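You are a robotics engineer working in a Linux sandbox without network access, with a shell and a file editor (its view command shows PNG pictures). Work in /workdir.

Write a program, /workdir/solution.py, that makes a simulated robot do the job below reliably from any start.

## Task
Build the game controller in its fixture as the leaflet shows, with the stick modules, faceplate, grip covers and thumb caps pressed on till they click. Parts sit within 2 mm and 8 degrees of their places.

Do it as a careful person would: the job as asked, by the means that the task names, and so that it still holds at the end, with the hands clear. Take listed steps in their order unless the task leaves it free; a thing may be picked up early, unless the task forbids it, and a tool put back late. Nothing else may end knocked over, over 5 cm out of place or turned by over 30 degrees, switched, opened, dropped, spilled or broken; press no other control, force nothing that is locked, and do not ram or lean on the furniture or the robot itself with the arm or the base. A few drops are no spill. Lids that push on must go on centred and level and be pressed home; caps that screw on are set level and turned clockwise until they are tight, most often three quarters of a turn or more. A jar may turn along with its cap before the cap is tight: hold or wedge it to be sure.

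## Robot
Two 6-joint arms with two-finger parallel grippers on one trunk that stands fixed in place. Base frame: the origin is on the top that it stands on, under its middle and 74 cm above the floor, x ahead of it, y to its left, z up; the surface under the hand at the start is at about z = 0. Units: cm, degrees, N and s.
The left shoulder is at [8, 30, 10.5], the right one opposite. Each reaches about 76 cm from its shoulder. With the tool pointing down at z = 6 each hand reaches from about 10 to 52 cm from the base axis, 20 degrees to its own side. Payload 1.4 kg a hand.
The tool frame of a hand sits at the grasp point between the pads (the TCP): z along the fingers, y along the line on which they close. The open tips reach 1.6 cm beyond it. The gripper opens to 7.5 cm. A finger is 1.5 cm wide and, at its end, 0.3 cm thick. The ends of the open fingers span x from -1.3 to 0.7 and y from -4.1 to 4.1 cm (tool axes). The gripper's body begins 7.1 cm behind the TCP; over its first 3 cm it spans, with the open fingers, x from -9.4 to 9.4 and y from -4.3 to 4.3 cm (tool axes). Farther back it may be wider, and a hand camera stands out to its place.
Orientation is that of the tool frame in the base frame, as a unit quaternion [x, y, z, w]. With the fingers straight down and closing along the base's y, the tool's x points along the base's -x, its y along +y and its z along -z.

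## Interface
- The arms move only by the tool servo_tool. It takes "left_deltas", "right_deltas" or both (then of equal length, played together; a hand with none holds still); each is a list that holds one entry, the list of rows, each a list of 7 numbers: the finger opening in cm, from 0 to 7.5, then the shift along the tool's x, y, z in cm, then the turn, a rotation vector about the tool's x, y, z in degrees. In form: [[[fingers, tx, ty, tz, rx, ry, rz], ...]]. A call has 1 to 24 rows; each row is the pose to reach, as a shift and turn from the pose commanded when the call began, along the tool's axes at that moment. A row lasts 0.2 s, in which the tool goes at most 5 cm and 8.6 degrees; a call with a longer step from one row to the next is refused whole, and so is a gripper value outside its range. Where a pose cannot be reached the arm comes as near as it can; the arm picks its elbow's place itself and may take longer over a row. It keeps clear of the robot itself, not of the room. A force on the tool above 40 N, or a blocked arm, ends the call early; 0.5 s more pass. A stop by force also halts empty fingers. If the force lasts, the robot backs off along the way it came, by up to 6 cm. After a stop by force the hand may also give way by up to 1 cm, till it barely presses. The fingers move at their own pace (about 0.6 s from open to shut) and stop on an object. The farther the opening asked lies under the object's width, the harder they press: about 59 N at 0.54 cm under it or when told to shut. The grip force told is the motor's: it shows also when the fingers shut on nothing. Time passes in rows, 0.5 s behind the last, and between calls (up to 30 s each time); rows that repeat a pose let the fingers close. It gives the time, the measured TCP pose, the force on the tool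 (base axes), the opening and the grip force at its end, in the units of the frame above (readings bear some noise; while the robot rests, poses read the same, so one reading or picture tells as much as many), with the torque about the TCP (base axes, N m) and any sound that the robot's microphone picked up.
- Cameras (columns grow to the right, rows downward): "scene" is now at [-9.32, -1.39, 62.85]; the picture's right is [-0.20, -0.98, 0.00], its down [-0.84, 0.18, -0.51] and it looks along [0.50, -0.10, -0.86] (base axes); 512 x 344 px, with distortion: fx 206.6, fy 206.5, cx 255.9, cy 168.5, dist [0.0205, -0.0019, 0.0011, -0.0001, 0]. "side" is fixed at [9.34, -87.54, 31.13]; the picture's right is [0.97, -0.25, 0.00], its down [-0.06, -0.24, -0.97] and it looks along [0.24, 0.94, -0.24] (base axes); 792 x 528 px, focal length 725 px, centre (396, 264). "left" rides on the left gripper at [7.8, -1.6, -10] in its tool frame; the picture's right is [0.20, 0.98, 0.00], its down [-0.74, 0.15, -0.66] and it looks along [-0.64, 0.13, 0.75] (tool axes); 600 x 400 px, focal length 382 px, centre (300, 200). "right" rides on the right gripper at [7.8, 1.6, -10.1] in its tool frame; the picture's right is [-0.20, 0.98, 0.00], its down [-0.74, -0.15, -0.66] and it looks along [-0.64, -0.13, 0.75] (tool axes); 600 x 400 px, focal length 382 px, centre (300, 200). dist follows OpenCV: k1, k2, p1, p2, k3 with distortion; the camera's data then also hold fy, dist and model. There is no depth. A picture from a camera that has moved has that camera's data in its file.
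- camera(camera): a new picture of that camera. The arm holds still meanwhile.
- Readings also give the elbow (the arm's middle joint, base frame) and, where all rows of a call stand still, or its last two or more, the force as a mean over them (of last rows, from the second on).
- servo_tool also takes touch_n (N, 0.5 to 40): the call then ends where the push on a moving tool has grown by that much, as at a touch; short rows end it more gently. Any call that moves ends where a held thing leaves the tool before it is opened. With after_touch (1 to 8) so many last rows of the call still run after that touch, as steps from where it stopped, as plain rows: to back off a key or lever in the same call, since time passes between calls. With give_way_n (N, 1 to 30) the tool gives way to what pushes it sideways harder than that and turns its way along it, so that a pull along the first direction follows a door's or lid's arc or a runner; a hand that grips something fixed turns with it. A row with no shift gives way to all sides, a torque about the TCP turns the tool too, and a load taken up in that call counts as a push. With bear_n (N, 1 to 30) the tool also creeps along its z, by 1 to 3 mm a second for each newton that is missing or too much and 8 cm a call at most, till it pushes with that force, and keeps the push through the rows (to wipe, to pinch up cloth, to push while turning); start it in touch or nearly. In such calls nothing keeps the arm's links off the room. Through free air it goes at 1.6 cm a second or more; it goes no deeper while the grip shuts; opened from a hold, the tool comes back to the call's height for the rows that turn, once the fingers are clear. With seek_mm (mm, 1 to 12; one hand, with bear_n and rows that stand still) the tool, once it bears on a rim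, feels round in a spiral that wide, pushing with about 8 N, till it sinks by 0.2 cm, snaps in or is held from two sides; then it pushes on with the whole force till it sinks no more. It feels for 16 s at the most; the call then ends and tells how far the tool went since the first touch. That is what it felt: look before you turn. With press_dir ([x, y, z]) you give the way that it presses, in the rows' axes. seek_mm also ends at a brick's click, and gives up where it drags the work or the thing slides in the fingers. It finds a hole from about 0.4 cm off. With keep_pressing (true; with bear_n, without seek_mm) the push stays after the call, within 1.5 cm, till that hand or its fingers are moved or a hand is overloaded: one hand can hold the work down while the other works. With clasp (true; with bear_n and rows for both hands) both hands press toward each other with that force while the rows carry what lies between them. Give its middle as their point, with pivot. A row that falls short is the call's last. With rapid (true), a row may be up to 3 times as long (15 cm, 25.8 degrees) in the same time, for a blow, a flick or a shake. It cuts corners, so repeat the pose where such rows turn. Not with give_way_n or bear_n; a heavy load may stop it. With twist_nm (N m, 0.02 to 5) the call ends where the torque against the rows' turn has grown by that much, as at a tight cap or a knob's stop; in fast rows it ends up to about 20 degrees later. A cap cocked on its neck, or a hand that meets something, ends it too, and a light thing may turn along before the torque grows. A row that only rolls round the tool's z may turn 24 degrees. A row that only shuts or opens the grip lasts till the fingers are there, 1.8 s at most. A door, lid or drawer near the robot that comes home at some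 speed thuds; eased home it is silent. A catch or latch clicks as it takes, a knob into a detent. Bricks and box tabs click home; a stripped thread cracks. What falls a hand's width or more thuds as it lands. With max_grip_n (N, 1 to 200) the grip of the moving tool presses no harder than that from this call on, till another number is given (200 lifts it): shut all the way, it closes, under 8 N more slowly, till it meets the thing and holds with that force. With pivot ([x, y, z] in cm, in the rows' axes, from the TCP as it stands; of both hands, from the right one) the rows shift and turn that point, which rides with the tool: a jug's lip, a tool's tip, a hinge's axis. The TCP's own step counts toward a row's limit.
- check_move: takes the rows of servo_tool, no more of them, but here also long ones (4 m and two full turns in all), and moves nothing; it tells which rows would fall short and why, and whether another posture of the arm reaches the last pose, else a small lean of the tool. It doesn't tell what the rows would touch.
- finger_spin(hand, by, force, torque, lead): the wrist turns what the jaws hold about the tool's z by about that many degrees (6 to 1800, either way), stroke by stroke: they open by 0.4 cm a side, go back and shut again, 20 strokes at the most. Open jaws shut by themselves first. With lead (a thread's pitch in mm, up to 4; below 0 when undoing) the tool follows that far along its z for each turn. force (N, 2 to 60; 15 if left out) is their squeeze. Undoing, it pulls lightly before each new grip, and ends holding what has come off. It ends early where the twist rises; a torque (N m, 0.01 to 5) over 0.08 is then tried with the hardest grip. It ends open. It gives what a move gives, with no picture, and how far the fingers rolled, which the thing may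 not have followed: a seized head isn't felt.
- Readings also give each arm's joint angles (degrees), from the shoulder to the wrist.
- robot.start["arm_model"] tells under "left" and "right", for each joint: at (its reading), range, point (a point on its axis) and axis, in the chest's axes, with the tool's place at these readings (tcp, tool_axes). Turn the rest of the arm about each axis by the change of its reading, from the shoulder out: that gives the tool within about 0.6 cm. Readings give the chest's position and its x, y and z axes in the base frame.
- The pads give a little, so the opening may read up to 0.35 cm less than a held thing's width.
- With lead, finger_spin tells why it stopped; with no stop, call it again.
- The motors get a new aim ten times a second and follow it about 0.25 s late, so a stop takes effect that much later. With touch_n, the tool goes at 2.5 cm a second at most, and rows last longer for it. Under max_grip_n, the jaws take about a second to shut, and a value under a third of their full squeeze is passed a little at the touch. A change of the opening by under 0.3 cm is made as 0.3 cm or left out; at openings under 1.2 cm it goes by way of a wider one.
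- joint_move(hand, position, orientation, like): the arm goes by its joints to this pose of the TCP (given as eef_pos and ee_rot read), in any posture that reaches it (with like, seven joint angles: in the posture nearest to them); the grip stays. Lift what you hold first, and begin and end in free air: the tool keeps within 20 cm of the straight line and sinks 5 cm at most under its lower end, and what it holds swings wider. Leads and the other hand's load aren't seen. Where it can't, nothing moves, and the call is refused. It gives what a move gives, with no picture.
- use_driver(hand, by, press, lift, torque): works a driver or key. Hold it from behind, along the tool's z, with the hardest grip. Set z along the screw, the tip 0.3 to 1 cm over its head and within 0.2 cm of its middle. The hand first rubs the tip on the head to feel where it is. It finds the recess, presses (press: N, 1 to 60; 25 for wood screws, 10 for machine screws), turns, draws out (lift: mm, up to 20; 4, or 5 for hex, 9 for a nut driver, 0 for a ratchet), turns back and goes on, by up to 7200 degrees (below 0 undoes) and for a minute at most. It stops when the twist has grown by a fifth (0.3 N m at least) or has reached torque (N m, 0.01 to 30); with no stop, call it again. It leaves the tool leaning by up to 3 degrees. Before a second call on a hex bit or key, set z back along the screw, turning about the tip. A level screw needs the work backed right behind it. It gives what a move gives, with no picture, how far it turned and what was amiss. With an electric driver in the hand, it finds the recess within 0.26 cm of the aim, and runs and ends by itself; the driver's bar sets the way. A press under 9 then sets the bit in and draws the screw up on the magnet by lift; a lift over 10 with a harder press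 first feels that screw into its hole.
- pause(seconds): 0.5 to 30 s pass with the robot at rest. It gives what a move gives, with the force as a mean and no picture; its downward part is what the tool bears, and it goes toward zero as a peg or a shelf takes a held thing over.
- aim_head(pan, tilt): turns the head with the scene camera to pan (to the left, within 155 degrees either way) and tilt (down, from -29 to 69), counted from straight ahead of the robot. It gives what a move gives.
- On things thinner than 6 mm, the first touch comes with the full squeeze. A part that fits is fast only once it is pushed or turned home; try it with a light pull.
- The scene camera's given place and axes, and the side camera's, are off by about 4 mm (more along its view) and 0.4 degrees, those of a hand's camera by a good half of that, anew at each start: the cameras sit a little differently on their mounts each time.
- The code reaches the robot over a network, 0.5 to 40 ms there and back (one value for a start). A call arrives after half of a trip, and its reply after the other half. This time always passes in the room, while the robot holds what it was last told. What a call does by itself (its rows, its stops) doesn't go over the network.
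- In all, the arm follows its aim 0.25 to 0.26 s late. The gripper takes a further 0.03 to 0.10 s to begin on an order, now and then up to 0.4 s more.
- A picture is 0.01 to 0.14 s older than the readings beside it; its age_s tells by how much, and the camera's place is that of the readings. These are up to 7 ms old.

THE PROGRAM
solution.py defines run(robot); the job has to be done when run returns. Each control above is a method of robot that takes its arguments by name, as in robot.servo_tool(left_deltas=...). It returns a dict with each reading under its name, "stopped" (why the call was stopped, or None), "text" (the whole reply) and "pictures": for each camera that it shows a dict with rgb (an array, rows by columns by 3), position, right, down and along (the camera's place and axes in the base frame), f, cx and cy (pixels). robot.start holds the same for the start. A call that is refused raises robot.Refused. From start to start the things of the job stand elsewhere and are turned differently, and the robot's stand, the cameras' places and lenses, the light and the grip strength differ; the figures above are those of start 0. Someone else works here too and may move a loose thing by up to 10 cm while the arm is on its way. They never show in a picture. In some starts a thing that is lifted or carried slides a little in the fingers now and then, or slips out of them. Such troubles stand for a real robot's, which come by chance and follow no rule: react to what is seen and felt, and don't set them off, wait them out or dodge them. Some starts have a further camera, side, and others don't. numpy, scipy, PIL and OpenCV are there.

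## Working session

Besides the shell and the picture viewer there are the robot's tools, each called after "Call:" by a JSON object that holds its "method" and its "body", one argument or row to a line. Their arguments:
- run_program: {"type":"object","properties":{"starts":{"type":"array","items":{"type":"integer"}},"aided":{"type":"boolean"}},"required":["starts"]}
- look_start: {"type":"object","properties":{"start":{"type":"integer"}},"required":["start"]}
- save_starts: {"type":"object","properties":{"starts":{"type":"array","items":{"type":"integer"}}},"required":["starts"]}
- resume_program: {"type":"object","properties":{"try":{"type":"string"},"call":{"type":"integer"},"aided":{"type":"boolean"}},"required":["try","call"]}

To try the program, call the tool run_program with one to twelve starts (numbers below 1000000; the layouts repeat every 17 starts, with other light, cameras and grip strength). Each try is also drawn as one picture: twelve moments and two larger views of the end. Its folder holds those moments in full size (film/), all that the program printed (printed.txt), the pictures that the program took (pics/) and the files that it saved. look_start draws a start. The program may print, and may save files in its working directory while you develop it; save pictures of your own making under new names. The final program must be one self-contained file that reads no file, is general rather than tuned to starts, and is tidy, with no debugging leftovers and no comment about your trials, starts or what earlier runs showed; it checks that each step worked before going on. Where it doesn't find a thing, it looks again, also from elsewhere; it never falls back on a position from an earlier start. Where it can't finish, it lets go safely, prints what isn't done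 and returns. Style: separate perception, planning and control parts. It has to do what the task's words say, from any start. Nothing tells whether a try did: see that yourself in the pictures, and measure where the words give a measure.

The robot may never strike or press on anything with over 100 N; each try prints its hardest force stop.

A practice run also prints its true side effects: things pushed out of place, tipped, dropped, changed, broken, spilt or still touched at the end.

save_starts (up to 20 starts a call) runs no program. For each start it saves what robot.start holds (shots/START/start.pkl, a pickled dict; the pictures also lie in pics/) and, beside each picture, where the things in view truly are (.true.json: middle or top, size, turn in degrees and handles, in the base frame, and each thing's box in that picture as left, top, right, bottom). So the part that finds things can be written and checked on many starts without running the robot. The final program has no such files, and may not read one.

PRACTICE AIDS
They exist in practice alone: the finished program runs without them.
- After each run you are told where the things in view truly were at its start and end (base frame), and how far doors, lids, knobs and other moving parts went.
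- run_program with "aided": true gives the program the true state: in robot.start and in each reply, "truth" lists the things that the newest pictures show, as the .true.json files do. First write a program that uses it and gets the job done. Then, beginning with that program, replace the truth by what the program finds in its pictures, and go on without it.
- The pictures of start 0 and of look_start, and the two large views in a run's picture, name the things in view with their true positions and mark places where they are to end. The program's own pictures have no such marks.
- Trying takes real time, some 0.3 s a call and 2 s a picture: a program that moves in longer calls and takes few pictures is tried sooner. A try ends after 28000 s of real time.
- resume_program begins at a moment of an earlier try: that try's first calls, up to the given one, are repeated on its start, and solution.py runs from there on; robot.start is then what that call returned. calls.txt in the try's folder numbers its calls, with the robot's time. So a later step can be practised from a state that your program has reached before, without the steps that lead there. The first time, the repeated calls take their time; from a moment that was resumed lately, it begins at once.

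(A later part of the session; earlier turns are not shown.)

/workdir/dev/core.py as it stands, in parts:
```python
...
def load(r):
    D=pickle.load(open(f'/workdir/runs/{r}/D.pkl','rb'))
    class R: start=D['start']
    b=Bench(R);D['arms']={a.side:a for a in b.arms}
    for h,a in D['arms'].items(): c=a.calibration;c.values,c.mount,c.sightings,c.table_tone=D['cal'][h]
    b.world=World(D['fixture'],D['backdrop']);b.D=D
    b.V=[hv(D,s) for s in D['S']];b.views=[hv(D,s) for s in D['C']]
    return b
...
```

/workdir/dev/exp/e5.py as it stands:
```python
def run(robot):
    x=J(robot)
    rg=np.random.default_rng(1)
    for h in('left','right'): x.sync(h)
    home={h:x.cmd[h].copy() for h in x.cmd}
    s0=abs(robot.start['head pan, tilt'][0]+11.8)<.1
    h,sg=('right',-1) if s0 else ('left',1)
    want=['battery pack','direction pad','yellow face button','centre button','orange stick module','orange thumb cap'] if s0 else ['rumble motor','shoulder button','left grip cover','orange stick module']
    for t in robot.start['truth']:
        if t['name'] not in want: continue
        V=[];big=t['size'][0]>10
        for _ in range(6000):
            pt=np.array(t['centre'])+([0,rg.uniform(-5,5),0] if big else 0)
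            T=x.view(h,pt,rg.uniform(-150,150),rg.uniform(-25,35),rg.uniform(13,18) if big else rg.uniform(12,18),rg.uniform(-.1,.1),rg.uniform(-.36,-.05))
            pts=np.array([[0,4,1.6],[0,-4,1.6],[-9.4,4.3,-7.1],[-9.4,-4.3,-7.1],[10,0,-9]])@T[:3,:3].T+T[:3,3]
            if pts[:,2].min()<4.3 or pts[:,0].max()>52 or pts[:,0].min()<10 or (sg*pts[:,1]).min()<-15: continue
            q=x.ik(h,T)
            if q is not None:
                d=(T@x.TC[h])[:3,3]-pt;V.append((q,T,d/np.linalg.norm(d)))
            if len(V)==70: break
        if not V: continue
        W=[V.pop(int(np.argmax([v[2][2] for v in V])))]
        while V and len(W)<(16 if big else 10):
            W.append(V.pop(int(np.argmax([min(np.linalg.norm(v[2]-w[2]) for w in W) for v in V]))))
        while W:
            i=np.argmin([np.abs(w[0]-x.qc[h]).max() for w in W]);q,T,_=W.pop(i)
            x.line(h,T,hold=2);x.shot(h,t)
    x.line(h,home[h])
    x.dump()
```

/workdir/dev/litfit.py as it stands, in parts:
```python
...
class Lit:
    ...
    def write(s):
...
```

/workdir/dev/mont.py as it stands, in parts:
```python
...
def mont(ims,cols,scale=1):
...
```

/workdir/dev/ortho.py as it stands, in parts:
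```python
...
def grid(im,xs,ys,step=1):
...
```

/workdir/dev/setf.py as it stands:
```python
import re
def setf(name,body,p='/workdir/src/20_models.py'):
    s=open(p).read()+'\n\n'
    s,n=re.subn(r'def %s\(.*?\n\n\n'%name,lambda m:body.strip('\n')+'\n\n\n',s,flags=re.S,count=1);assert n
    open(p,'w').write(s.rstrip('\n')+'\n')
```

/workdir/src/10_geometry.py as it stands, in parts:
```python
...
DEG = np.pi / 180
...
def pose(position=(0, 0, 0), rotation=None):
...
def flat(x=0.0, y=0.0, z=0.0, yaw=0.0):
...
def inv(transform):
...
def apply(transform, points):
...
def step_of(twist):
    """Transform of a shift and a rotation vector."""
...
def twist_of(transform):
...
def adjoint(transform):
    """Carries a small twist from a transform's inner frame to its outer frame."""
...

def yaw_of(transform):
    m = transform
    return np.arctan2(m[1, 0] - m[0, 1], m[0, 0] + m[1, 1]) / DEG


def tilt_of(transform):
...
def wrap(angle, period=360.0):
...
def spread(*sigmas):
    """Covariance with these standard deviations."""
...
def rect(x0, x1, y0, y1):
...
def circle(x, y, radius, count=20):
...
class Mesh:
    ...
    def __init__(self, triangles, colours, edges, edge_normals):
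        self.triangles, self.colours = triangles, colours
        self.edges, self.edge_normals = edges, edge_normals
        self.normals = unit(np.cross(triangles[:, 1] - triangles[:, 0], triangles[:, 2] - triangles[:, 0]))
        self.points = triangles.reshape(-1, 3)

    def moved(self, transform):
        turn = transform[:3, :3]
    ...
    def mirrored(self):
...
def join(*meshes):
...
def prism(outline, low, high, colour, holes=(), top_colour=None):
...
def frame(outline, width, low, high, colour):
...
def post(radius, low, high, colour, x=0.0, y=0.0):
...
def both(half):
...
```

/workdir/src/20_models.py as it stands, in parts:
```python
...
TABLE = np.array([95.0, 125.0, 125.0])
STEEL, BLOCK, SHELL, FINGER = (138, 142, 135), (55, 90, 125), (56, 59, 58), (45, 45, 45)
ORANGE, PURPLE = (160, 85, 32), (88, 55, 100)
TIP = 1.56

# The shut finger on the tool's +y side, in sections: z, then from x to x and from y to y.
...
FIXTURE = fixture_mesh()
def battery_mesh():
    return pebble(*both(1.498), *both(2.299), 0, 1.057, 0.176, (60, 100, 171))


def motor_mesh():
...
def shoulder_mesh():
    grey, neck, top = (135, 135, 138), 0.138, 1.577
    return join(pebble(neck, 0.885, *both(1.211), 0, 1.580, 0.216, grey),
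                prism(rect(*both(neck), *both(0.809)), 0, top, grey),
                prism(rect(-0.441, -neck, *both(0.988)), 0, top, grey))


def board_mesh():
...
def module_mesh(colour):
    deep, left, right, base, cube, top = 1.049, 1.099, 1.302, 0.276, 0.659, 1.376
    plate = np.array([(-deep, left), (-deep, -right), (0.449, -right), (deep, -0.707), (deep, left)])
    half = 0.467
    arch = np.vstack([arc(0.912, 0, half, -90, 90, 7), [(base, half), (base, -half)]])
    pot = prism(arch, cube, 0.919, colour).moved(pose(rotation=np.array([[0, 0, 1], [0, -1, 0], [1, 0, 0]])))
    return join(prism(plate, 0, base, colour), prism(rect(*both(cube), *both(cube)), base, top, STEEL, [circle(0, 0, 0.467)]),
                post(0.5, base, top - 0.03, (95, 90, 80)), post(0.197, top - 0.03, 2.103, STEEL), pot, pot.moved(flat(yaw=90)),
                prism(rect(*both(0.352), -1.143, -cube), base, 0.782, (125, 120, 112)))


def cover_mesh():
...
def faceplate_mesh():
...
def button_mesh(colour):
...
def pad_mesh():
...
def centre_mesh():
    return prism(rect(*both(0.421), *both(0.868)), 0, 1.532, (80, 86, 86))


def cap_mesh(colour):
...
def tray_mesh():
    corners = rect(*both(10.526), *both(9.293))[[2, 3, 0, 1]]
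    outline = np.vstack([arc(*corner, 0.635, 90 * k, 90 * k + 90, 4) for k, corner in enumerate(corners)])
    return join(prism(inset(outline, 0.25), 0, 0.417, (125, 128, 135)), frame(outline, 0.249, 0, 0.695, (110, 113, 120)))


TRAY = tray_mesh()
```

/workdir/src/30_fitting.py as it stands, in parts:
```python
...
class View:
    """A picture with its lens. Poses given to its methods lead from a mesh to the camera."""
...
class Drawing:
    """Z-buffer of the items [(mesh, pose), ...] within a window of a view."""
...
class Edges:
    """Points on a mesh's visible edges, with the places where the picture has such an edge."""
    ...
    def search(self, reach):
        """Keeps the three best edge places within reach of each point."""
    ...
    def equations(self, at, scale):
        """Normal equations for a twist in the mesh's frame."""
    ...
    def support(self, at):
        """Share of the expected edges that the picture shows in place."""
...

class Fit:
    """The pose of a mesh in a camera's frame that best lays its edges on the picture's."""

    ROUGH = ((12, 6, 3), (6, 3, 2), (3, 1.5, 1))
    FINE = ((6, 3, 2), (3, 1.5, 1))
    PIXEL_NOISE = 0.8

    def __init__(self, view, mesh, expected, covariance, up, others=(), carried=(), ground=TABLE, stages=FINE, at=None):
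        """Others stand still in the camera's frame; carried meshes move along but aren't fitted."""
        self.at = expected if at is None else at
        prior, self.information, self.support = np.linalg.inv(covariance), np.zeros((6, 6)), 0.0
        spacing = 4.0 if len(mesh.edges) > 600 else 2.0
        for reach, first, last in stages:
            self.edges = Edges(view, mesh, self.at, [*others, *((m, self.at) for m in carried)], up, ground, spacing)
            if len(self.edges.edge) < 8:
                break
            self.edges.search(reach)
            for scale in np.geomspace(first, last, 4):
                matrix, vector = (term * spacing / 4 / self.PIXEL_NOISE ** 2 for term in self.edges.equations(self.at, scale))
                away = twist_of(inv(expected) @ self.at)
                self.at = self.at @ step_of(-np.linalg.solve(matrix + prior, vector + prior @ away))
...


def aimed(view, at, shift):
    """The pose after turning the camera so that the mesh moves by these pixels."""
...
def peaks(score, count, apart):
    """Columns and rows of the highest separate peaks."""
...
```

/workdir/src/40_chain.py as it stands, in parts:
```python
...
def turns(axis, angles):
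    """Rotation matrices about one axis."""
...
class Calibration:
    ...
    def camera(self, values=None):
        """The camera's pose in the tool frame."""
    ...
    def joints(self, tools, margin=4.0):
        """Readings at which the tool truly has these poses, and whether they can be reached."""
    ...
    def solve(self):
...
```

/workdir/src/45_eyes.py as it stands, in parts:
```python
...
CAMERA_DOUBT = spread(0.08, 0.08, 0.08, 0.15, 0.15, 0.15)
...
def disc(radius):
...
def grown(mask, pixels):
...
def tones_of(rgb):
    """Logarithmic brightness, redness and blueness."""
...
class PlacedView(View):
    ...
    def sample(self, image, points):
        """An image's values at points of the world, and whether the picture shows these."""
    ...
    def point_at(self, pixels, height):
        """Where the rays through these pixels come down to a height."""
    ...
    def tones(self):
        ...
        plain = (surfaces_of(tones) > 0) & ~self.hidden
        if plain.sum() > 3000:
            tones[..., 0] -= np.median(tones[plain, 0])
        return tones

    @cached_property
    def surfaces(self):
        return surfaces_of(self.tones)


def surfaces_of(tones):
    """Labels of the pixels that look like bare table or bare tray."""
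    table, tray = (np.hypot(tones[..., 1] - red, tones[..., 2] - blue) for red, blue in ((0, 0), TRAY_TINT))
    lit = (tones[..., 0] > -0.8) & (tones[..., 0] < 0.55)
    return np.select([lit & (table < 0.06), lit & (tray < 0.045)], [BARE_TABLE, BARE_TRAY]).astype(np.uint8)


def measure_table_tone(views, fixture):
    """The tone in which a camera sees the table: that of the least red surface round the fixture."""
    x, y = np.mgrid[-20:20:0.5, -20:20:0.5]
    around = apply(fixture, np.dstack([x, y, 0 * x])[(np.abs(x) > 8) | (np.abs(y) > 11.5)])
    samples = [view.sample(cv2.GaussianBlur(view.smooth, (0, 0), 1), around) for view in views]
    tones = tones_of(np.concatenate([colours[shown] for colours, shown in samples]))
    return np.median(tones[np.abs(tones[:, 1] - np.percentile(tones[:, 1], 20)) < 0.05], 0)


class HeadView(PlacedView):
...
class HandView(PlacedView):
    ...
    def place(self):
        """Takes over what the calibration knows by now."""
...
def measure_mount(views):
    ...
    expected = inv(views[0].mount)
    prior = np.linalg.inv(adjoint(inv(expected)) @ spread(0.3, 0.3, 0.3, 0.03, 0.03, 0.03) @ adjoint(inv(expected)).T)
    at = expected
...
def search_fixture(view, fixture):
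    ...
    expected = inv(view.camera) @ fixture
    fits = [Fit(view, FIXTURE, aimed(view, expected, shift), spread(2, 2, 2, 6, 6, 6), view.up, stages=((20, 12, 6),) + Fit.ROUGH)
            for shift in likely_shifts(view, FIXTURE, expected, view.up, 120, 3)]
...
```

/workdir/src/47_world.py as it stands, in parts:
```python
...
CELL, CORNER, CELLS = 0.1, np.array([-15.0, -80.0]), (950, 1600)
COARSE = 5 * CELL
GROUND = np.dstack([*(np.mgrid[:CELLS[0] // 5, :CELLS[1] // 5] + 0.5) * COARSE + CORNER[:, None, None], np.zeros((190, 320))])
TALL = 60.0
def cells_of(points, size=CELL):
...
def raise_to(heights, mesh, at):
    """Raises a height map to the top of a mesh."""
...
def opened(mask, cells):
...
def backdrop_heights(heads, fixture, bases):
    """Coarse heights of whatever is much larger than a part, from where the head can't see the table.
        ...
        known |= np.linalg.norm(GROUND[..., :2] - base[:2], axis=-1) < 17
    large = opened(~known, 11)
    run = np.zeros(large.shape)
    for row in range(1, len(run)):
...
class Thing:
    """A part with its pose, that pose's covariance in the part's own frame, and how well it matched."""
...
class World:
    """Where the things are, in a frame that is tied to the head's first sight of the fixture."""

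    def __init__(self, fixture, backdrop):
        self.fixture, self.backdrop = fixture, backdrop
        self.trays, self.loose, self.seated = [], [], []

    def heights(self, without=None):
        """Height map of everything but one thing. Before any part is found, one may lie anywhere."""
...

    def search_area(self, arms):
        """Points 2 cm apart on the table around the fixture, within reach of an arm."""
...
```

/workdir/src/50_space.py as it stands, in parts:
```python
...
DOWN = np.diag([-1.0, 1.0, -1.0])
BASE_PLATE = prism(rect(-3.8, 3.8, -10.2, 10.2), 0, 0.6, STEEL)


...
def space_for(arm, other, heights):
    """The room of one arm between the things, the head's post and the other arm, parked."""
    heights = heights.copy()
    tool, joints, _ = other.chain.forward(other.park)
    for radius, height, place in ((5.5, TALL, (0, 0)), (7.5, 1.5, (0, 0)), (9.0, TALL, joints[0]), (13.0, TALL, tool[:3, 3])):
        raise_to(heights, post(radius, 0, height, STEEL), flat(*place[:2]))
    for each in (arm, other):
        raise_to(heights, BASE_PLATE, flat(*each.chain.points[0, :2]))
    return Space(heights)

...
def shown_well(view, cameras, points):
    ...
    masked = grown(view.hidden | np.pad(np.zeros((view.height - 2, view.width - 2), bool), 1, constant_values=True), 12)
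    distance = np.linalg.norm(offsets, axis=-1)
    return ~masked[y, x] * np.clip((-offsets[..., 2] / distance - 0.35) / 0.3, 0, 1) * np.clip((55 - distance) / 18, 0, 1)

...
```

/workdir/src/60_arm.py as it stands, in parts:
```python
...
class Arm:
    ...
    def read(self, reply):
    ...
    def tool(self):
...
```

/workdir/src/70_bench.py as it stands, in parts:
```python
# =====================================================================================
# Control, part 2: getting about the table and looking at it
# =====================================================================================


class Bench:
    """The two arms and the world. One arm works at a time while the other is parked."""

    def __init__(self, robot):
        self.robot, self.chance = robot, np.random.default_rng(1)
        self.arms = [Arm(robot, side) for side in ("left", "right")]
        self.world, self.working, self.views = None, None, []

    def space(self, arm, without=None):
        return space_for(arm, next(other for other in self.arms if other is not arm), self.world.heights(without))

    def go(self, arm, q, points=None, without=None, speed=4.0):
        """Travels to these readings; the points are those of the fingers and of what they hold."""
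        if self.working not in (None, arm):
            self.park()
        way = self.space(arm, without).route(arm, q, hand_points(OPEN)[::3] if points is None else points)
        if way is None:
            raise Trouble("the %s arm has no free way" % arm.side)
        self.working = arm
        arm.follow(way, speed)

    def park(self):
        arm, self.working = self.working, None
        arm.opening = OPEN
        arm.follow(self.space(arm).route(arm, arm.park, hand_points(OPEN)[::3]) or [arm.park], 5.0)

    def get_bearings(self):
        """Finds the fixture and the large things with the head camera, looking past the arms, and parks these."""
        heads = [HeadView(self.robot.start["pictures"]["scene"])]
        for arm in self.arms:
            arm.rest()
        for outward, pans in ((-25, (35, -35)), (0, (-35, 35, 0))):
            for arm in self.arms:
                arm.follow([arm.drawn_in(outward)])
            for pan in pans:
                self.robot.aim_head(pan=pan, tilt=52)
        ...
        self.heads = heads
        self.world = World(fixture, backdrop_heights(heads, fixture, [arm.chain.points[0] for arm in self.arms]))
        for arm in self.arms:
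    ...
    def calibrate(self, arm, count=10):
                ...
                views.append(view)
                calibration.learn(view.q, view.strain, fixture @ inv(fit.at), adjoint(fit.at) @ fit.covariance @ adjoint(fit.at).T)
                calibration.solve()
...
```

View /workdir/dev/v/a.png

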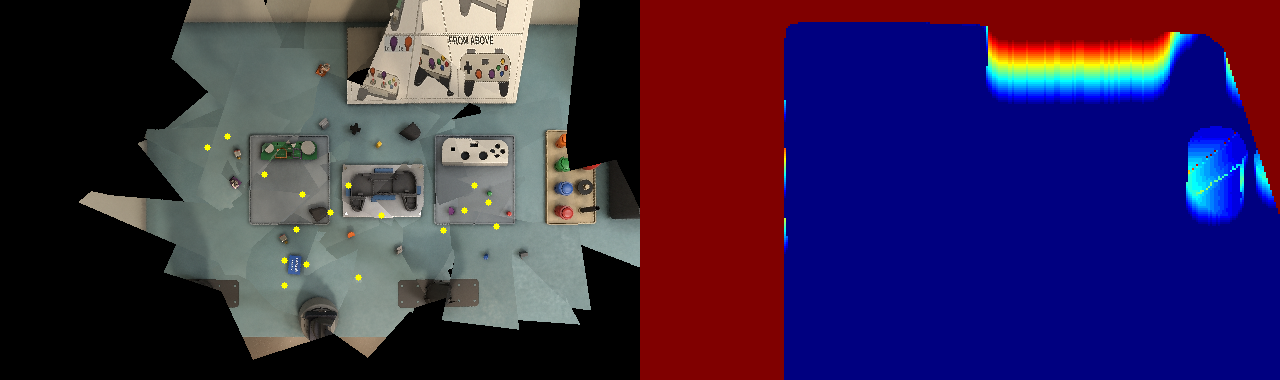

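```bash
cd /workdir; python3 - <<'E'
p='src/47_world.py';t=open(p).read()
t=t.replace("    large = opened(~known, 11)\n","    large = cv2.morphologyEx((~known).astype(np.uint8), cv2.MORPH_OPEN, np.ones((21, 21)))\n")
open(p,'w').write(t)
p='src/20_models.py';t=open(p).read()
t=t.replace("0, 1.057, 0.176, (60, 100, 171)","0, 0.950, 0.150, (60, 100, 171)").replace("grey, neck, top = (135, 135, 138)","grey, neck, top = (115, 124, 121)").replace("0, 1.532, (80, 86, 86))","0, 1.560, (70, 80, 80))")
t=t.replace("0, 0.417, (125, 128, 135))","0, TRAY_FLOOR, (114, 130, 132))").replace("(110, 113, 120)","(100, 114, 116)").replace("TIP = 1.56\n","TIP, TRAY_FLOOR = 1.56, 0.41\n")
open(p,'w').write(t)
open('src/25_parts.py','w').write('''

class Shape:
    """A kind of part. Its frame lies under it, with the fixture's axes once the part is seated.

    It looks the same after each of its turns. A pinch is (x, y, direction, width, heights, handicap):
    where the fingers may close across it.
    """

    def __init__(self, name, mesh, symmetry, pinches, stand=0.0):
        self.name, self.mesh, self.pinches, self.stand = name, mesh, pinches, stand
        self.turns = np.array([flat(yaw=yaw) for yaw in range(0, 360, 360 // symmetry)])
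        self.round = symmetry > 4
        volumes = np.linalg.det(mesh.triangles)
        self.middle = volumes @ mesh.triangles.sum(1) / 4 / volumes.sum()
        self.extent = np.ptp(mesh.points, axis=0)
        self.size = self.extent.max()
        hull = ConvexHull(mesh.points)
        self.hull = mesh.points[hull.vertices]
        self.rests = [flat(*-self.middle[:2])] + self.other_rests(hull.equations)
        areas = np.linalg.norm(np.cross(*np.moveaxis(mesh.triangles[:, 1:] - mesh.triangles[:, :1], 1, 0)), axis=1)
        paints, which = np.unique(mesh.colours, axis=0, return_inverse=True)
        self.paints = paints[np.bincount(which.ravel(), areas) > 0.01 * areas.sum()]

    def other_rests(self, planes):
        """Poses, with the middle over the origin, in which the part lies firmly on a table but not upright."""
        depths = -(planes[:, :3] @ self.middle + planes[:, 3])
        ups, rests = [np.array([0.0, 0.0, 1.0])], []
        for depth, up in zip(np.sort(depths), -planes[np.argsort(depths), :3]):
            firm = (planes[:, :3] @ (self.middle - depth * up) + planes[:, 3] < 1e-4).all()
            if firm and (self.turns[:, :3, :3] @ up @ np.transpose(ups)).max() < 0.9 and depth < depths.min() + 1.2:
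                turn = Rotation.align_vectors([(0, 0, 1)], [up])[0].as_matrix()
                rests.append(pose((0, 0, depth) - turn @ self.middle, turn))
                ups.append(up)
        return rests


def face_button(name, colour):
    return Shape(name + " face button", button_mesh(colour), 24, [(0, 0, 0, 1.07, (0.6, 0.9, 1.2, 1.35), 0)])


def stick_module(name, colour):
    return Shape(name + " stick module", module_mesh(colour), 1,
                 [(0.13, 0, 0, 1.58, (0.8, 0.95, 1.1), 0), (0, 0.13, 90, 1.58, (1.1, 1.2), 0.5)])


def thumb_cap(name, colour):
    return Shape(name + " thumb cap", cap_mesh(colour), 24, [(0, 0, 0, 1.77, (1.3, 1.45), 0)])


def grip_cover(name, side):
    mesh = cover_mesh() if side > 0 else cover_mesh().mirrored()
    return Shape(name + " grip cover", mesh, 1, [(-0.05, 0.15 * side, 0, 3.75, (0.7, 0.9, 1.1), 0),
                                                 (0.2, 0.1 * side, 90 - 7 * side, 3.05, (0.7, 0.9, 1.1), 3)])


MOTOR = Shape("rumble motor", motor_mesh(), 1, [(0, 0, 90, 1.6, (0.7, 0.9, 1.0, 1.1), 0), (-0.3, 0, 0, 2.09, (0.9, 1.0, 1.1), 3)])
BATTERY = Shape("battery pack", battery_mesh(), 2, [(0, 0, 90, 4.6, (0.45, 0.55, 0.65), 0), (0, 0, 0, 3.0, (0.45, 0.55, 0.65), 0)])
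SHOULDER = Shape("shoulder button", shoulder_mesh(), 1,
                 [(0.22, 0, 0, 1.33, (0.7, 0.9, 1.0, 1.1, 1.25), 0), (0.45, 0, 90, 2.42, (0.7, 0.9, 1.0, 1.1, 1.25), 3)])
BOARD = Shape("circuit board", board_mesh(), 1, [(0, 0, 0, 4.33, (0.02, 0.1), 0), (1.68, 0, 0, 0.8, (0.6, 0.7), 3)], stand=0.9)
FACEPLATE = Shape("faceplate", faceplate_mesh(), 1, [(0, y, 0, 5.67, (0.9, 1.2, 1.5), abs(y) / 2) for y in (0, -2.5, 2.5)])
PAD = Shape("direction pad", pad_mesh(), 4, [(0, 0, 0, 2.54, (1.6, 1.7), 0), (0, 0, 0, 0.87, (0.5, 0.8), 3)])
CENTRE = Shape("centre button", centre_mesh(), 2,
               [(0, 0, 0, 0.84, (0.6, 0.9, 1.1, 1.25), 0), (0, 0, 90, 1.74, (0.6, 0.9, 1.1, 1.25), 0.5)])


class Step:
    """One part's way into its seat, which is given in the fixture's frame.

    From the entry height over the seat on, the part is guided. It may be let go from the release height.
    """

    def __init__(self, shape, seat, entry, release=0.0, clicks=False):
        self.shape, self.seat, self.entry, self.release, self.clicks = shape, seat, entry, release, clicks


def leaflet():
    """The steps in the leaflet's order."""
    board, plate = flat(1.576, 0, 2.451), flat(1.90, 0, 2.731)
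    sides = (("orange", ORANGE, 1), ("purple", PURPLE, -1))
    sticks = {side: board @ flat(-0.819, 2.099 * side, 0.161) for side in (1, -1)}
    buttons = (("yellow", (180, 155, 34)), ("green", (40, 119, 58)), ("blue", (46, 93, 164)), ("red", (155, 50, 45)))
    sunk = 0.66
    return [
        *(Step(MOTOR, flat(-2.32, 6.49 * side, 2.257), 0.43, 0.15) for side in (1, -1)),
        Step(BATTERY, flat(1.341, 0, 1.547), 0.48, 0.25),
        *(Step(SHOULDER, flat(4.625, 3.996 * side, 2.019), 0.71, 0.2) for side in (1, -1)),
        Step(BOARD, board, 1.13, 0.6),
        *(Step(stick_module(name, colour), sticks[side], 0.28, clicks=True) for name, colour, side in sides),
        *(Step(grip_cover(name, side), flat(-2.9, 6.3 * side, 2.731), 0.3, clicks=True) for name, side in (("left", 1), ("right", -1))),
        Step(FACEPLATE, plate, 0.3, clicks=True),
        *(Step(face_button(*button), plate @ flat(x, y, sunk), 1.41, 0.6) for button, (x, y) in zip(buttons, circle(0.149, -5.308, 1.203, 4))),
        Step(CENTRE, plate @ flat(1.352, 0, sunk + 0.04), 1.37, 0.6),
        Step(PAD, plate @ flat(0.149, 5.308, sunk), 1.41, 0.4),
        *(Step(thumb_cap(name, colour), sticks[side] @ flat(z=1.5), 0.7, clicks=True) for name, colour, side in sides)]


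STEPS = leaflet()
''')
p='src/30_fitting.py';t=open(p).read()
a=t.index('class Fit:');b=t.index('def aimed')
t=t[:a]+'''def weakened(information, pull, doubt):
    """Normal equations after adding an error of this covariance to what they measure."""
    keep = np.linalg.inv(np.eye(6) + information @ doubt)
    return keep @ information, keep @ pull


class Fit:
    """The pose of a mesh in a camera's frame that best lays its edges on the picture's."""

    ROUGH = ((12, 6, 3), (6, 3, 2), (3, 1.5, 1))
    FINE = ((6, 3, 2), (3, 1.5, 1))
    PIXEL_NOISE, SHAPE_NOISE = 0.8, 0.02

    def __init__(self, view, mesh, expected, covariance, others=(), stages=FINE, at=None):
        """Others, as [(mesh, pose), ...], stand still in the camera's frame."""
        self.at = expected if at is None else at
        prior, self.information, self.support = np.linalg.inv(covariance), np.zeros((6, 6)), 0.0
        spacing = 4.0 if mesh.size > 10 else 2.0
        ray = np.r_[inv(expected)[:3, 3], 0, 0, 0] * self.SHAPE_NOISE / mesh.size
        doubt = np.outer(ray, ray) + spread(0.005, 0.005, 0.005, *[self.SHAPE_NOISE / mesh.size / DEG] * 3)
        for reach, first, last in stages:
            self.edges = Edges(view, mesh, self.at, others, view.up, TABLE, spacing)
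            if len(self.edges.edge) < 8:
                break
            self.edges.search(reach)
            for scale in np.geomspace(first, last, 4):
                terms = (term * spacing / 4 / self.PIXEL_NOISE ** 2 for term in self.edges.equations(self.at, scale))
                self.information, vector = weakened(*terms, doubt)
                away = twist_of(inv(expected) @ self.at)
                self.at = self.at @ step_of(-np.linalg.solve(self.information + prior, vector + prior @ away))
            self.support = self.edges.support(self.at)
        self.covariance = np.linalg.inv(self.information + prior)
        self.pull = (self.information + prior) @ twist_of(inv(expected) @ self.at)
        self.length = self.edges.weight.sum() * spacing


'''+t[b:]
open(p,'w').write(t)
p='src/10_geometry.py';t=open(p).read()
t=t.replace("        self.points = triangles.reshape(-1, 3)\n","        self.points = triangles.reshape(-1, 3)\n        self.size = np.ptp(self.points, axis=0).max()\n")
t=t.replace('''def yaw_of(''','''def carried_doubt(transform, covariance):
    """Carries a pose's covariance from a transform's inner frame to its outer frame."""
    return adjoint(transform) @ covariance @ adjoint(transform).T


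def yaw_of(''')
open(p,'w').write(t)
p='src/45_eyes.py';t=open(p).read()
t=t.replace("spread(2, 2, 2, 6, 6, 6), view.up, stages","spread(2, 2, 2, 6, 6, 6), stages")
t=t.replace("adjoint(inv(expected)) @ spread(0.3, 0.3, 0.3, 0.03, 0.03, 0.03) @ adjoint(inv(expected)).T","carried_doubt(inv(expected), spread(0.3, 0.3, 0.3, 0.03, 0.03, 0.03))")
t=t.replace('''        return surfaces_of(self.tones)
''','''        return surfaces_of(self.tones)

    @cached_property
    def busy(self):
        """Pixels that are neither table nor tray, or lie close between edges."""
        light = np.ascontiguousarray(self.tones[..., 0])
        slope = np.hypot(cv2.Sobel(light, -1, 1, 0), cv2.Sobel(light, -1, 0, 1)) / 8
        marked = (self.surfaces == 0) | (slope > max(0.02, 4 * np.median(slope)))
        return cv2.morphologyEx(marked.astype(np.uint8), cv2.MORPH_CLOSE, disc(4)) > 0

    def quality(self, points):
        """How steeply and closely the camera looks at points, from 0 to 1."""
        return looks_from(self.camera[:3, 3] - points)


def looks_from(offsets):
    distance = np.linalg.norm(offsets, axis=-1)
    return np.clip((offsets[..., 2] / distance - 0.35) / 0.3, 0, 1) * np.clip((55 - distance) / 18, 0, 1)
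''')
open(p,'w').write(t)
p='src/50_space.py';t=open(p).read()
t=t.replace('''    distance = np.linalg.norm(offsets, axis=-1)
    return ~masked[y, x] * np.clip((-offsets[..., 2] / distance - 0.35) / 0.3, 0, 1) * np.clip((55 - distance) / 18, 0, 1)''','''    return ~masked[y, x] * looks_from(-offsets)''')
open(p,'w').write(t)
p='src/70_bench.py';t=open(p).read()
t=t.replace("adjoint(fit.at) @ fit.covariance @ adjoint(fit.at).T","carried_doubt(fit.at, fit.covariance)")
open(p,'w').write(t)
p='src/47_world.py';t=open(p).read()
a=t.index('    def heights(self');b=t.index('    def search_area')
t=t[:a]+'''    def items(self, without=None):
        """Meshes and poses of the fixture and of all parts but one."""
        return [(FIXTURE, self.fixture)] + [(thing.shape.mesh, thing.at) for thing in self.seated + self.loose if thing is not without]

    def floors(self):
        """Height map of what a loose part can lie on."""
        heights = np.zeros(CELLS, np.float32)
        for mesh, at in [(TRAY, tray) for tray in self.trays] + self.items()[:1 + len(self.seated)]:
            raise_to(heights, mesh, at)
        return heights

    def heights(self, without=None):
        """Height map of everything but one thing. Before any part is found, one may lie anywhere."""
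        heights = np.kron(self.backdrop, np.ones((5, 5), np.float32))
        for mesh, at in [(TRAY, tray) for tray in self.trays] + self.items(without):
            raise_to(heights, mesh, at)
        return heights if self.loose or self.seated else np.maximum(heights, 2.6)

'''+t[b:]
open(p,'w').write(t)
open('src/48_finding.py','w').write('''# =====================================================================================
# Perception, part 5: finding the trays and the parts
# =====================================================================================

TABLE_TONE = tones_of(TABLE)


def likeness(tones, paints):
    """How well tones agree, from 0 to 1, with a paint or with one paint for each of them."""
    wanted = tones_of(paints) - TABLE_TONE
    leeway = 0.08 + 0.28 * np.hypot(wanted[..., 1] - 0.2, wanted[..., 2])
    miss = tones - wanted
    return np.exp(-0.5 * ((miss[..., 0] / 0.45) ** 2 + (miss[..., 1] ** 2 + miss[..., 2] ** 2) / leeway ** 2) ** 2)


def in_camera(view, items):
    return [(mesh, inv(view.camera) @ at) for mesh, at in items]


def unexplained(view, items):
    """Pixels that show neither the bare table nor a tray nor one of these known things."""
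    drawing = Drawing(view, in_camera(view, items), (0, 0, view.width, view.height), view.up)
    drawn = drawing.face > 0
    drawn[drawn] = likeness(view.tones[drawn], drawing.paints[drawing.face[drawn]]) > 0.2
    return view.busy & ~grown(drawn, 2) & ~view.hidden


def level_doubt(at, across, up, lean, turn):
    """Covariance, in a thing's frame, of errors across and up the table, in lean and in turn."""
    return carried_doubt(pose(rotation=at[:3, :3].T), spread(across, across, up, lean, lean, turn))


def locate(views, mesh, expected, doubt, others=(), stages=Fit.FINE, at=None):
    """Pose and covariance of a mesh from several pictures, with its edges' support in each."""
    prior = np.linalg.inv(doubt)
    at = expected if at is None else at
    information, pull, fits = prior.copy(), np.zeros(6), []
    for view in views:
        seen = inv(view.camera) @ at
        camera_doubt = carried_doubt(inv(seen), CAMERA_DOUBT)
        fit = Fit(view, mesh, seen, np.linalg.inv(information) + camera_doubt, in_camera(view, others), stages)
        gained, pulled = weakened(fit.information, fit.pull, camera_doubt)
        information, pull = information + gained, pull + pulled + gained @ twist_of(inv(expected) @ at)
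        at = expected @ step_of(np.linalg.solve(information, pull))
        fits.append(fit)
    return at, np.linalg.inv(information), fits


def best_views(views, points, count):
    """The views that show most of these points from nearest by."""
    middle = points.mean(0)
    merits = np.array([view.sample(view.hidden, points)[1].mean() ** 3 * view.quality(middle)
                       / np.linalg.norm(view.camera[:3, 3] - middle) for view in views])
    return [views[k] for k in np.argsort(-merits)[:count] if merits[k] > 0.25 * merits.max()]


def find_trays(views):
    """Poses of the trays: where the pictures have a tray's colour within a tray's outline, but not round it."""
    votes, weights = np.zeros((2,) + GROUND.shape[:2], np.float32)
    for view in views:
        labels, shown = view.sample(view.surfaces, GROUND + (0, 0, TRAY_FLOOR))
        weight = shown * view.quality(GROUND)
        votes += weight * np.array([0, -1, 1])[labels]
        weights += weight
    votes /= weights + 0.1
    x, y = np.mgrid[-32:33, -32:33] * COARSE
    scores = []
    for yaw in range(-90, 90, 3):
        beyond = (np.abs(apply(flat(yaw=-yaw), np.dstack([x, y, 0 * x]))[..., :2]) - np.ptp(TRAY.points, axis=0)[:2] / 2).max(-1)
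        within, around = beyond < 0, (beyond > 0) & (beyond < 1.5)
        scores.append(cv2.filter2D(votes, -1, (within / within.sum() - around / around.sum()).astype(np.float32)))
    trays = []
    for column, row in peaks(np.max(scores, 0), 3, 36):
        options = np.array(scores)[:, row, column]
        if options.max() > 0.7:
            at = flat(*GROUND[row, column], -90 + 3 * options.argmax())
            for stages in (Fit.ROUGH, Fit.FINE):
                at = locate(best_views(views, apply(at, TRAY.points), 5), TRAY, at, spread(0.4, 0.4, 0.01, 0.02, 0.02, 2), (), stages)[0]
            trays.append(at)
    return trays


class Patch:
    """The piece of a view round a place, shrunk, with maps of how like a shape's paints it looks."""

    def __init__(self, view, fresh, shape, place):
        local = apply(inv(view.camera), place)
        length = shape.size * view.f / local[2]
        self.view, self.shape, self.scale = view, shape, min(1.0, max(20.0, 4 * shape.size) / length)
        side = int(2.6 * length * self.scale) + 8
        corner = view.project(local) - side / 2 / self.scale
        self.window, self.f, self.centre = (0, 0, side, side), view.f * self.scale, (view.centre - corner) * self.scale
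        crop = np.dstack([view.tones, fresh, ~view.hidden]).astype(np.float32)
        shrink = np.c_[self.scale * np.eye(2), -corner * self.scale]
        tones, rest = (cv2.warpAffine(layers, shrink, (side, side)) for layers in (crop[..., :3], crop[..., 3:]))
        self.shown = rest[..., 1]
        self.likes = np.array([likeness(tones, paint) * rest[..., 0] for paint in shape.paints], np.float32)

    project, rays = View.project, View.rays

    def match(self, at, slide=True):
        """How well a drawing at this pose matches, at its best shift, and the pose so shifted."""
        seen = inv(self.view.camera) @ at
        drawing = Drawing(self, [(self.shape.mesh, seen)], self.window, self.view.up)
        drawn = drawing.face > 0
        ring = grown(drawn, 3) & ~grown(drawn, 1)
        if not drawn.any():
            return 0.0, at
        x, y, width, height = cv2.boundingRect(ring.astype(np.uint8))
        box = np.s_[y:y + height, x:x + width]

        def summed(image, mask):
            return cv2.matchTemplate(image if slide else image[box], mask[box].astype(np.float32), cv2.TM_CCORR)

        paint = np.abs(drawing.paints[:, None] - self.shape.paints).sum(-1).argmin(1)[drawing.face]
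        within = sum(summed(like, drawn & (paint == k)) for k, like in enumerate(self.likes))
        score = (within / np.maximum(summed(self.shown, drawn), 0.6 * drawn.sum())
                 - summed(self.likes.max(0), ring) / np.maximum(summed(self.shown, ring), 0.6 * ring.sum()))
        _, best, _, (column, row) = cv2.minMaxLoc(score)
        if not slide:
            return best, at
        middle = apply(at, self.shape.middle)
        pixel = self.view.project(apply(seen, self.shape.middle)) + np.array([column - x, row - y]) / self.scale
        return best, pose(self.view.point_at(pixel, middle[2]) - middle) @ at


class Search:
    """Looks for parts in some pictures, among what the known things don't explain."""

    STEP = 0.25

    def __init__(self, world, views, without=None, near=None, radius=None):
        self.world, self.views, self.floors = world, views, world.floors()
        self.known = world.items(without)
        self.fresh = {view: unexplained(view, self.known) for view in views}
        low, high = ((0, -75), (72, 75)) if near is None else (near[:2] - radius, near[:2] + radius)
        x, y = np.mgrid[low[0]:high[0]:self.STEP, low[1]:high[1]:self.STEP]
        self.grid = np.dstack([x, y, 0 * x])
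        self.grid[..., 2] = self.floors[cells_of(self.grid)] + 0.8
        self.allowed = world.backdrop[cells_of(self.grid, COARSE)] < 2.5
        self.weights, self.samples = np.zeros(x.shape), []
        for view in views:
            layers, shown = view.sample(np.dstack([view.tones, self.fresh[view]]), self.grid)
            weight = shown * view.quality(self.grid)
            self.weights += weight
            chosen = (weight > 0) & (layers[..., 3] > 0) & self.allowed
            self.samples.append((chosen, layers[chosen, :3], weight[chosen]))

    def places(self, shape, count):
        """Places where the pictures agree on a blot of a shape's paints and size."""
        heat = np.zeros(self.weights.shape)
        for chosen, tones, weight in self.samples:
            heat[chosen] += weight * np.max([likeness(tones, paint) for paint in shape.paints], 0)
        heat /= self.weights + 0.15
        width = np.sqrt(shape.extent[:2].prod()) / self.STEP
        heat = cv2.GaussianBlur(heat, (0, 0), 0.3 * width) - cv2.GaussianBlur(heat, (0, 0), width)
        found = peaks(heat, count, int(0.6 * shape.size / self.STEP) + 2)
        return [self.grid[row, column] for column, row in found if heat[row, column] > max(0.08, 0.3 * heat.max())]

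    def resting(self, shape, at):
        """The pose set down on what lies under it, and how far the part may be from that."""
        under = self.floors[cells_of(apply(at, np.vstack([shape.hull, (shape.hull + shape.middle) / 2])))]
        floor = np.median(under)
        at = flat(z=floor + shape.stand - apply(at, shape.hull)[:, 2].min()) @ at
        if shape.stand:
            return at, level_doubt(at, 0.5, 0.6, 3, 8)
        return at, level_doubt(at, 0.5, *((0.05, 0.3) if np.ptp(under) < 0.1 else (0.3, 12)), 8)

    def assess(self, shape, at, views, expected=None):
        """The thing that results from fitting a shape, beginning at this pose."""
        middle = apply(at, shape.middle)
        others = [(mesh, place) for mesh, place in self.known + [(TRAY, tray) for tray in self.world.trays]
                  if np.linalg.norm(place[:2, 3] - middle[:2]) < 0.7 * (mesh.size + shape.size) + 2]
        expected, doubt = expected or self.resting(shape, at)
        at = locate(views[:1], shape.mesh, expected, doubt, others, Fit.ROUGH if shape.size > 4 else Fit.FINE, at)[0]
        at, doubt, fits = locate(views, shape.mesh, expected, doubt, others, at=at)
        scores = [fit.support + Patch(view, self.fresh[view], shape, middle).match(view.camera @ fit.at, False)[0]
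                  for view, fit in zip(views, fits)]
        return Thing(shape, at, doubt, np.mean(scores) / 2)

    def recognise(self, shape, place, rests):
        """The likeliest thing of this shape at a place, lying in one of these ways, or None."""
        views = best_views(self.views, place + 0.4 * (shape.hull - shape.middle) @ np.diag([1, 1, 0]), 3)
        if not views:
            return None
        patch, options = Patch(views[0], self.fresh[views[0]], shape, place), []
        for rest in rests:
            period = 360 // len(shape.turns) if abs(rest[2, 2]) > 0.99 else 360
            for yaw in range(0, period, 8 if shape.size > 10 else 15):
                options.append(patch.match(self.resting(shape, flat(*place[:2], 0, yaw) @ rest)[0]))
        options.sort(key=lambda option: -option[0])
        chosen = []
        for score, at in options:
            if score > max(0.25, options[0][0] - 0.2) and all(turned_apart(shape, at, other) > 35 for other in chosen):
                chosen.append(at)
        things = [self.assess(shape, self.resting(shape, at)[0], views) for at in chosen[:3 + len(rests)]]
        return max(things, key=lambda thing: thing.score, default=None)


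def turned_apart(shape, one, other):
    """The angle between two poses of a shape, but for its symmetry."""
    traces = np.einsum("ij,kji->k", (inv(one) @ other)[:3, :3], shape.turns[:, :3, :3])
    return np.arccos(np.clip((traces.max() - 1) / 2, -1, 1)) / DEG
''')
E
cd dev; cat > t.py <<'E'
from core import *
shapes=list({s.shape.name:s.shape for s in STEPS}.values())
print([(s.name[:7],len(s.rests),len(s.paints)) for s in shapes])
b=load(sys.argv[1]);t=time.time();b.world.trays=find_trays(b.V);print([(T[:2,3].round(2),round(yaw_of(T),1)) for T in b.world.trays],time.time()-t)
t=time.time();S=Search(b.world,b.V);print(time.time()-t)
for s in shapes:
    t=time.time();o=[]
    for p in S.places(s,7):
        th=S.recognise(s,p,s.rests[:1])
        if th: o.append((round(th.score,2),f'({th.middle[0]:.0f},{th.middle[1]:.0f},{yaw_of(th.at)-90:.0f})'))
    print(s.name[:12],' '.join(f'{a:.2f}{c}' for a,c in sorted(o,reverse=True)),f'{time.time()-t:.1f}s')
E
python3 t.py 017_start19
```

```text
[('rumble ', 10, 4), ('battery', 3, 1), ('shoulde', 6, 1), ('circuit', 2, 5), ('orange ', 11, 4), ('purple ', 11, 4), ('left gr', 7, 1), ('right g', 7, 1), ('facepla', 2, 1), ('yellow ', 3, 1), ('green f', 3, 1), ('blue fa', 3, 1), ('red fac', 3, 1), ('centre ', 4, 1), ('directi', 4, 1), ('orange ', 3, 1), ('purple ', 3, 1)]
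[(array([34.86,  7.7 ]), np.float64(0.2)), (array([ 34.94, -38.85]), np.float64(0.0))] 0.7016754150390625
0.3976273536682129
rumble motor 0.58(42,21,-74) 0.58(20,9,-60) 0.47(43,12,-121) 0.32(49,-1,-140) 0.29(55,-8,-179) 0.26(55,-47,-163) 0.15(42,3,-92) 1.1s
battery pack 0.82(14,6,-5) 0.1s
shoulder but 0.73(17,-20,-236) 0.71(49,-1,-51) 0.45(42,12,-19) 0.36(54,-37,-103) 0.34(16,-51,-80) 0.26(43,2,-263) 0.24(4,-3,-113) 1.1s
circuit boar 0.69(42,7,-90) 1.1s
orange stick 0.26(42,12,-180) 0.12(22,-8,63) 0.5s
purple stick 0.66(34,21,47) 0.26(42,12,-239) 0.7s
left grip co 0.85(27,0,37) 0.72(47,-23,-32) 0.51(8,27,-90) 0.46(5,22,-72) 0.45(8,22,-180) 0.42(8,-33,-89) 0.40(8,-21,-90) 0.9s
right grip c 0.87(47,-23,-51) 0.69(26,-0,18) 0.52(8,22,-91) 0.51(5,22,-180) 0.48(8,22,-91) 0.38(6,-33,-269) 0.37(8,-22,-1) 0.9s
faceplate 0.89(41,-39,-90) 0.80(41,-39,-90) 0.46(57,-13,-89) 0.6s
yellow face  0.77(44,-15,-90) 0.0s
green face b 0.64(32,-42,-90) 0.27(42,6,-90) 0.25(40,3,-90) 0.23(40,1,-90) 0.2s
blue face bu 0.64(16,-42,-90) 0.44(12,7,-90) 0.43(15,7,-90) 0.43(12,7,-90) 0.39(13,5,-90) 0.32(15,5,-90) 0.31(15,5,-90) 0.3s
red face but 0.67(27,-47,-90) 0.0s
centre butto 0.62(16,-51,-81) 0.43(32,-42,-49) 0.36(24,2,35) 0.34(44,-48,3) 0.33(41,-48,1) 0.33(24,-1,-73) 0.28(28,2,-67) 0.6s
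direction pa 0.64(47,-9,-17) 0.37(9,28,-45) 0.29(46,-21,-90) 0.23(9,-27,-46) 0.20(5,-27,-15) 0.18(26,2,-15) 0.13(1,0,-68) 0.4s
orange thumb 0.86(21,-8,-90) 0.0s
purple thumb 0.81(27,-33,-91) 0.1s
```

```bash
cd /workdir/dev; cat > t.py <<'E'
from core import *
shapes={s.shape.name:s.shape for s in STEPS}
b=load('017_start19');b.world.trays=find_trays(b.V);S=Search(b.world,b.V)
s=shapes['orange stick module'];print(S.places(s,7))
p=np.array([62.6,-1.,.8]);ims=[]
for v in b.V:
    if v.sample(v.hidden,p)[1]:
        print(v.camera[:3,3],v.quality(p));x,y=v.project(apply(inv(v.camera),p)).astype(int);w=np.s_[max(y-25,0):y+25,max(x-25,0):x+25]
        ims+=[v.rgb[w][...,::-1]]+[np.repeat((255*likeness(v.tones[w],c)*S.fresh[v][w]).astype(np.uint8)[...,None],3,2) for c in s.paints]
print(s.paints)
cv2.imwrite('v/a.png',mont(ims,10,2.5))
E
python3 t.py
```

```text
[array([42.5  ,  2.   ,  1.207]), array([42.5  , 12.5  ,  1.205]), array([54.75, -8.5 ,  0.8 ]), array([ 54.5 , -47.75,   0.8 ]), array([21.25, -7.75,  0.8 ]), array([ 54.5 , -42.75,   0.8 ]), array([62.75, -1.  ,  0.8 ])]
[ 26.186 -15.31   30.447] 0.27797385796065177
[36.441 13.9   30.457] 0.7078176843681112
[45.979 23.215 27.883] 0.8360242445781694
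[43.118 28.065 27.901] 0.5218229551900835
[[ 95.  90.  80.]
 [125. 120. 112.]
 [138. 142. 135.]
 [160.  85.  32.]]
```

View /workdir/dev/v/a.png

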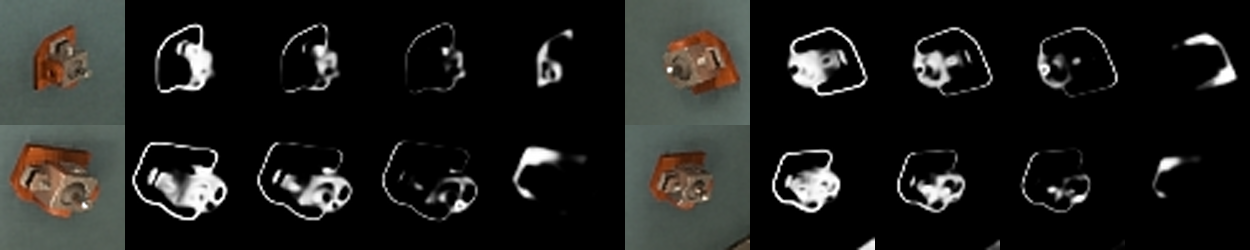

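```bash
cd /workdir; python3 - <<'E'
def sub(p,*pairs):
    t=open(p).read()
    for a,b in zip(pairs[::2],pairs[1::2]):
        assert a in t,(p,a)
        t=t.replace(a,b)
    open(p,'w').write(t)
open('dev/ed.py','w').write('''def sub(p,*pairs):
    p='/workdir/src/'+p;t=open(p).read()
    for a,b in zip(pairs[::2],pairs[1::2]):
        assert a in t,(p,a)
        t=t.replace(a,b)
    open(p,'w').write(t)
def between(p,a,b,new):
    p='/workdir/src/'+p;t=open(p).read();i=t.index(a);j=t.index(b,i+1) if b else len(t)
    open(p,'w').write(t[:i]+new+t[j:])
''')
sub('src/45_eyes.py','''        if plain.sum() > 3000:
            tones[..., 0] -= np.median(tones[plain, 0])
        return tones''','''        if plain.sum() > 3000:
            tones[..., 0] -= np.median(tones[plain, 0])
        total, weight = (cv2.GaussianBlur(layer[::8, ::8], (0, 0), 4) for layer in (tones[..., 0] * plain, plain.astype(np.float32)))
        tones[..., 0] -= 0.7 * cv2.resize(total / (weight + 0.05), (self.width, self.height))
        return tones''')
sub('src/48_finding.py','''    leeway = 0.08 + 0.28 * np.hypot(wanted[..., 1] - 0.2, wanted[..., 2])
    miss = tones - wanted
    return np.exp(-0.5 * ((miss[..., 0] / 0.45) ** 2 + (miss[..., 1] ** 2 + miss[..., 2] ** 2) / leeway ** 2) ** 2)''','''    colourful = np.hypot(wanted[..., 1] - 0.2, wanted[..., 2])
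    miss = tones - wanted
    light = (miss[..., 0] + 0.1 + 0.15 * colourful) / (0.55 + 0.45 * colourful)
    return 1 / (1 + (light ** 2 + (miss[..., 1] ** 2 + miss[..., 2] ** 2) / (0.12 + 0.38 * colourful) ** 2) ** 3)''',
'''        self.allowed = world.backdrop[cells_of(self.grid, COARSE)] < 2.5
''','''        self.allowed = (world.backdrop[cells_of(self.grid, COARSE)] < 2.5) & (world.mounts[cells_of(self.grid)] == 0)
''')
sub('src/20_models.py','''    return join(prism(plate, 0, base, colour), prism(rect(*both(cube), *both(cube)), base, top, STEEL, [circle(0, 0, 0.467)]),
''','''    mirroring = 0.55 * np.array(STEEL) + 0.3 * np.array(colour)
    return join(prism(plate, 0, base, colour), prism(rect(*both(cube), *both(cube)), base, top, mirroring, [circle(0, 0, 0.467)], STEEL),
''')
sub('src/47_world.py','''    def __init__(self, fixture, backdrop):
        self.fixture, self.backdrop = fixture, backdrop
''','''    def __init__(self, fixture, backdrop, bases):
        self.fixture, self.backdrop, self.mounts = fixture, backdrop, np.zeros(CELLS, np.float32)
        raise_to(self.mounts, join(post(4.5, 0, TALL, STEEL), post(6.0, 0, 1.5, STEEL)), flat())
        for base in bases:
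            raise_to(self.mounts, prism(rect(*both(3.8), *both(10.3)), 0, 0.6, STEEL), flat(*base[:2]))
''','heights = np.kron(self.backdrop, np.ones((5, 5), np.float32))','heights = np.maximum(np.kron(self.backdrop, np.ones((5, 5), np.float32)), self.mounts)')
sub('src/50_space.py','BASE_PLATE = prism(rect(-3.8, 3.8, -10.2, 10.2), 0, 0.6, STEEL)\n','','''    for radius, height, place in ((5.5, TALL, (0, 0)), (7.5, 1.5, (0, 0)), (9.0, TALL, joints[0]), (13.0, TALL, tool[:3, 3])):
        raise_to(heights, post(radius, 0, height, STEEL), flat(*place[:2]))
    for each in (arm, other):
        raise_to(heights, BASE_PLATE, flat(*each.chain.points[0, :2]))
''','''    for radius, place in ((9.0, joints[0]), (13.0, tool[:3, 3])):
        raise_to(heights, post(radius, 0, TALL, STEEL), flat(*place[:2]))
''',"between the things, the head's post and the other arm","between the things and the other arm")
sub('src/70_bench.py','''        self.world = World(fixture, backdrop_heights(heads, fixture, [arm.chain.points[0] for arm in self.arms]))''','''        bases = [arm.chain.points[0] for arm in self.arms]
        self.world = World(fixture, backdrop_heights(heads, fixture, bases), bases)''')
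sub('dev/core.py',"D['backdrop']);","D['backdrop'],[a.chain.points[0] for a in b.arms]);")
open('src/48_finding.py','a').write('''

def overlap(one, other):
    """Whether two things can't both be there."""
    return any((np.abs(apply(inv(a.at), b.middle) - a.shape.middle)[:2] < a.shape.extent[:2] / 2 + 0.2).all()
               for a, b in ((one, other), (other, one)))


def identify(world, views, wanted, near=None, radius=None):
    """Adds to the world those of the wanted shapes that the pictures show: large ones and upright ones first."""
    wanted = list(wanted)
    for smallest, rests, least in ((5, 1, 0.5), (0, 1, 0.55), (0, None, 0.45)):
        shapes = {shape: wanted.count(shape) for shape in wanted if shape.size > smallest}
        if not shapes:
            continue
        search = Search(world, views, None, near, radius)
        found = [search.recognise(shape, place, shape.rests[:rests]) for shape, count in shapes.items()
                 for place in search.places(shape, 6 + count)]
        for thing in sorted(filter(None, found), key=lambda thing: -thing.score):
            if thing.score > least and thing.shape in wanted and not any(overlap(thing, other) for other in world.loose):
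                world.loose.append(thing)
                wanted.remove(thing.shape)
    return wanted
''')
E
cd dev; cat > sv.py <<'E'
from core import *
for r in sys.argv[1:]:
    b=load(r);t=time.time();b.world.trays=find_trays(b.V);miss=identify(b.world,b.V,[s.shape for s in STEPS])
    n=int(r.split('start')[1])%17;tr=json.load(open(f'/workdir/shots/{n}/pics/000_scene.true.json'))['things'];o=[]
    for th in b.world.loose:
        d=[np.hypot(*(np.array(x['centre'][:2])-th.middle[:2])) for x in tr];x=tr[np.argmin(d)];sh=th.shape
        ok=min(d)<1.6 and x['name'].split()[-1]==sh.name.split()[-1] and (sh.name.split()[0] in x['name'])
        dy=wrap(yaw_of(th.at)-90-x['yaw'],360/len(sh.turns))
        good=ok and (abs(dy)<8 or sh.round) and abs(tilt_of(th.at)-x['tilt'])<8
        o.append(f'{th.score:.2f}' if good else f'[{sh.name[:9]} {th.score:.2f} ({th.middle[0]:.0f},{th.middle[1]:.0f})'+(f' dyaw{dy:.0f} tilt{tilt_of(th.at):.0f}' if ok else '')+']')
    print(r,len(b.world.trays),f'{time.time()-t:.0f}s',' '.join(o),'MISSING',[s.name for s in miss])
E
python3 sv.py 017_start19 016_start25 016_start32
```

```text
017_start19 2 10s 0.91 0.65 [right gri 0.92 (47,-23)] 0.89 0.87 [purple th 0.87 (27,-33)] 0.84 0.83 0.79 0.78 0.77 0.76 0.73 [purple st 0.73 (34,21)] 0.70 0.62 0.60 0.58 0.58 MISSING []
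016_start25 2 18s 0.91 0.64 [right gri 0.89 (48,-19)] 0.88 0.87 0.85 [purple th 0.84 (13,-2)] 0.82 0.82 0.82 0.79 0.77 0.73 [purple st 0.72 (44,6)] 0.68 0.65 0.59 0.54 MISSING ['centre button']
016_start32 2 11s 0.91 0.69 0.91 [right gri 0.89 (13,13)] 0.88 0.86 0.85 [purple th 0.85 (22,12)] 0.82 0.82 0.78 0.78 0.76 0.75 [purple st 0.72 (26,64)] 0.72 0.68 0.65 0.58 MISSING []
```

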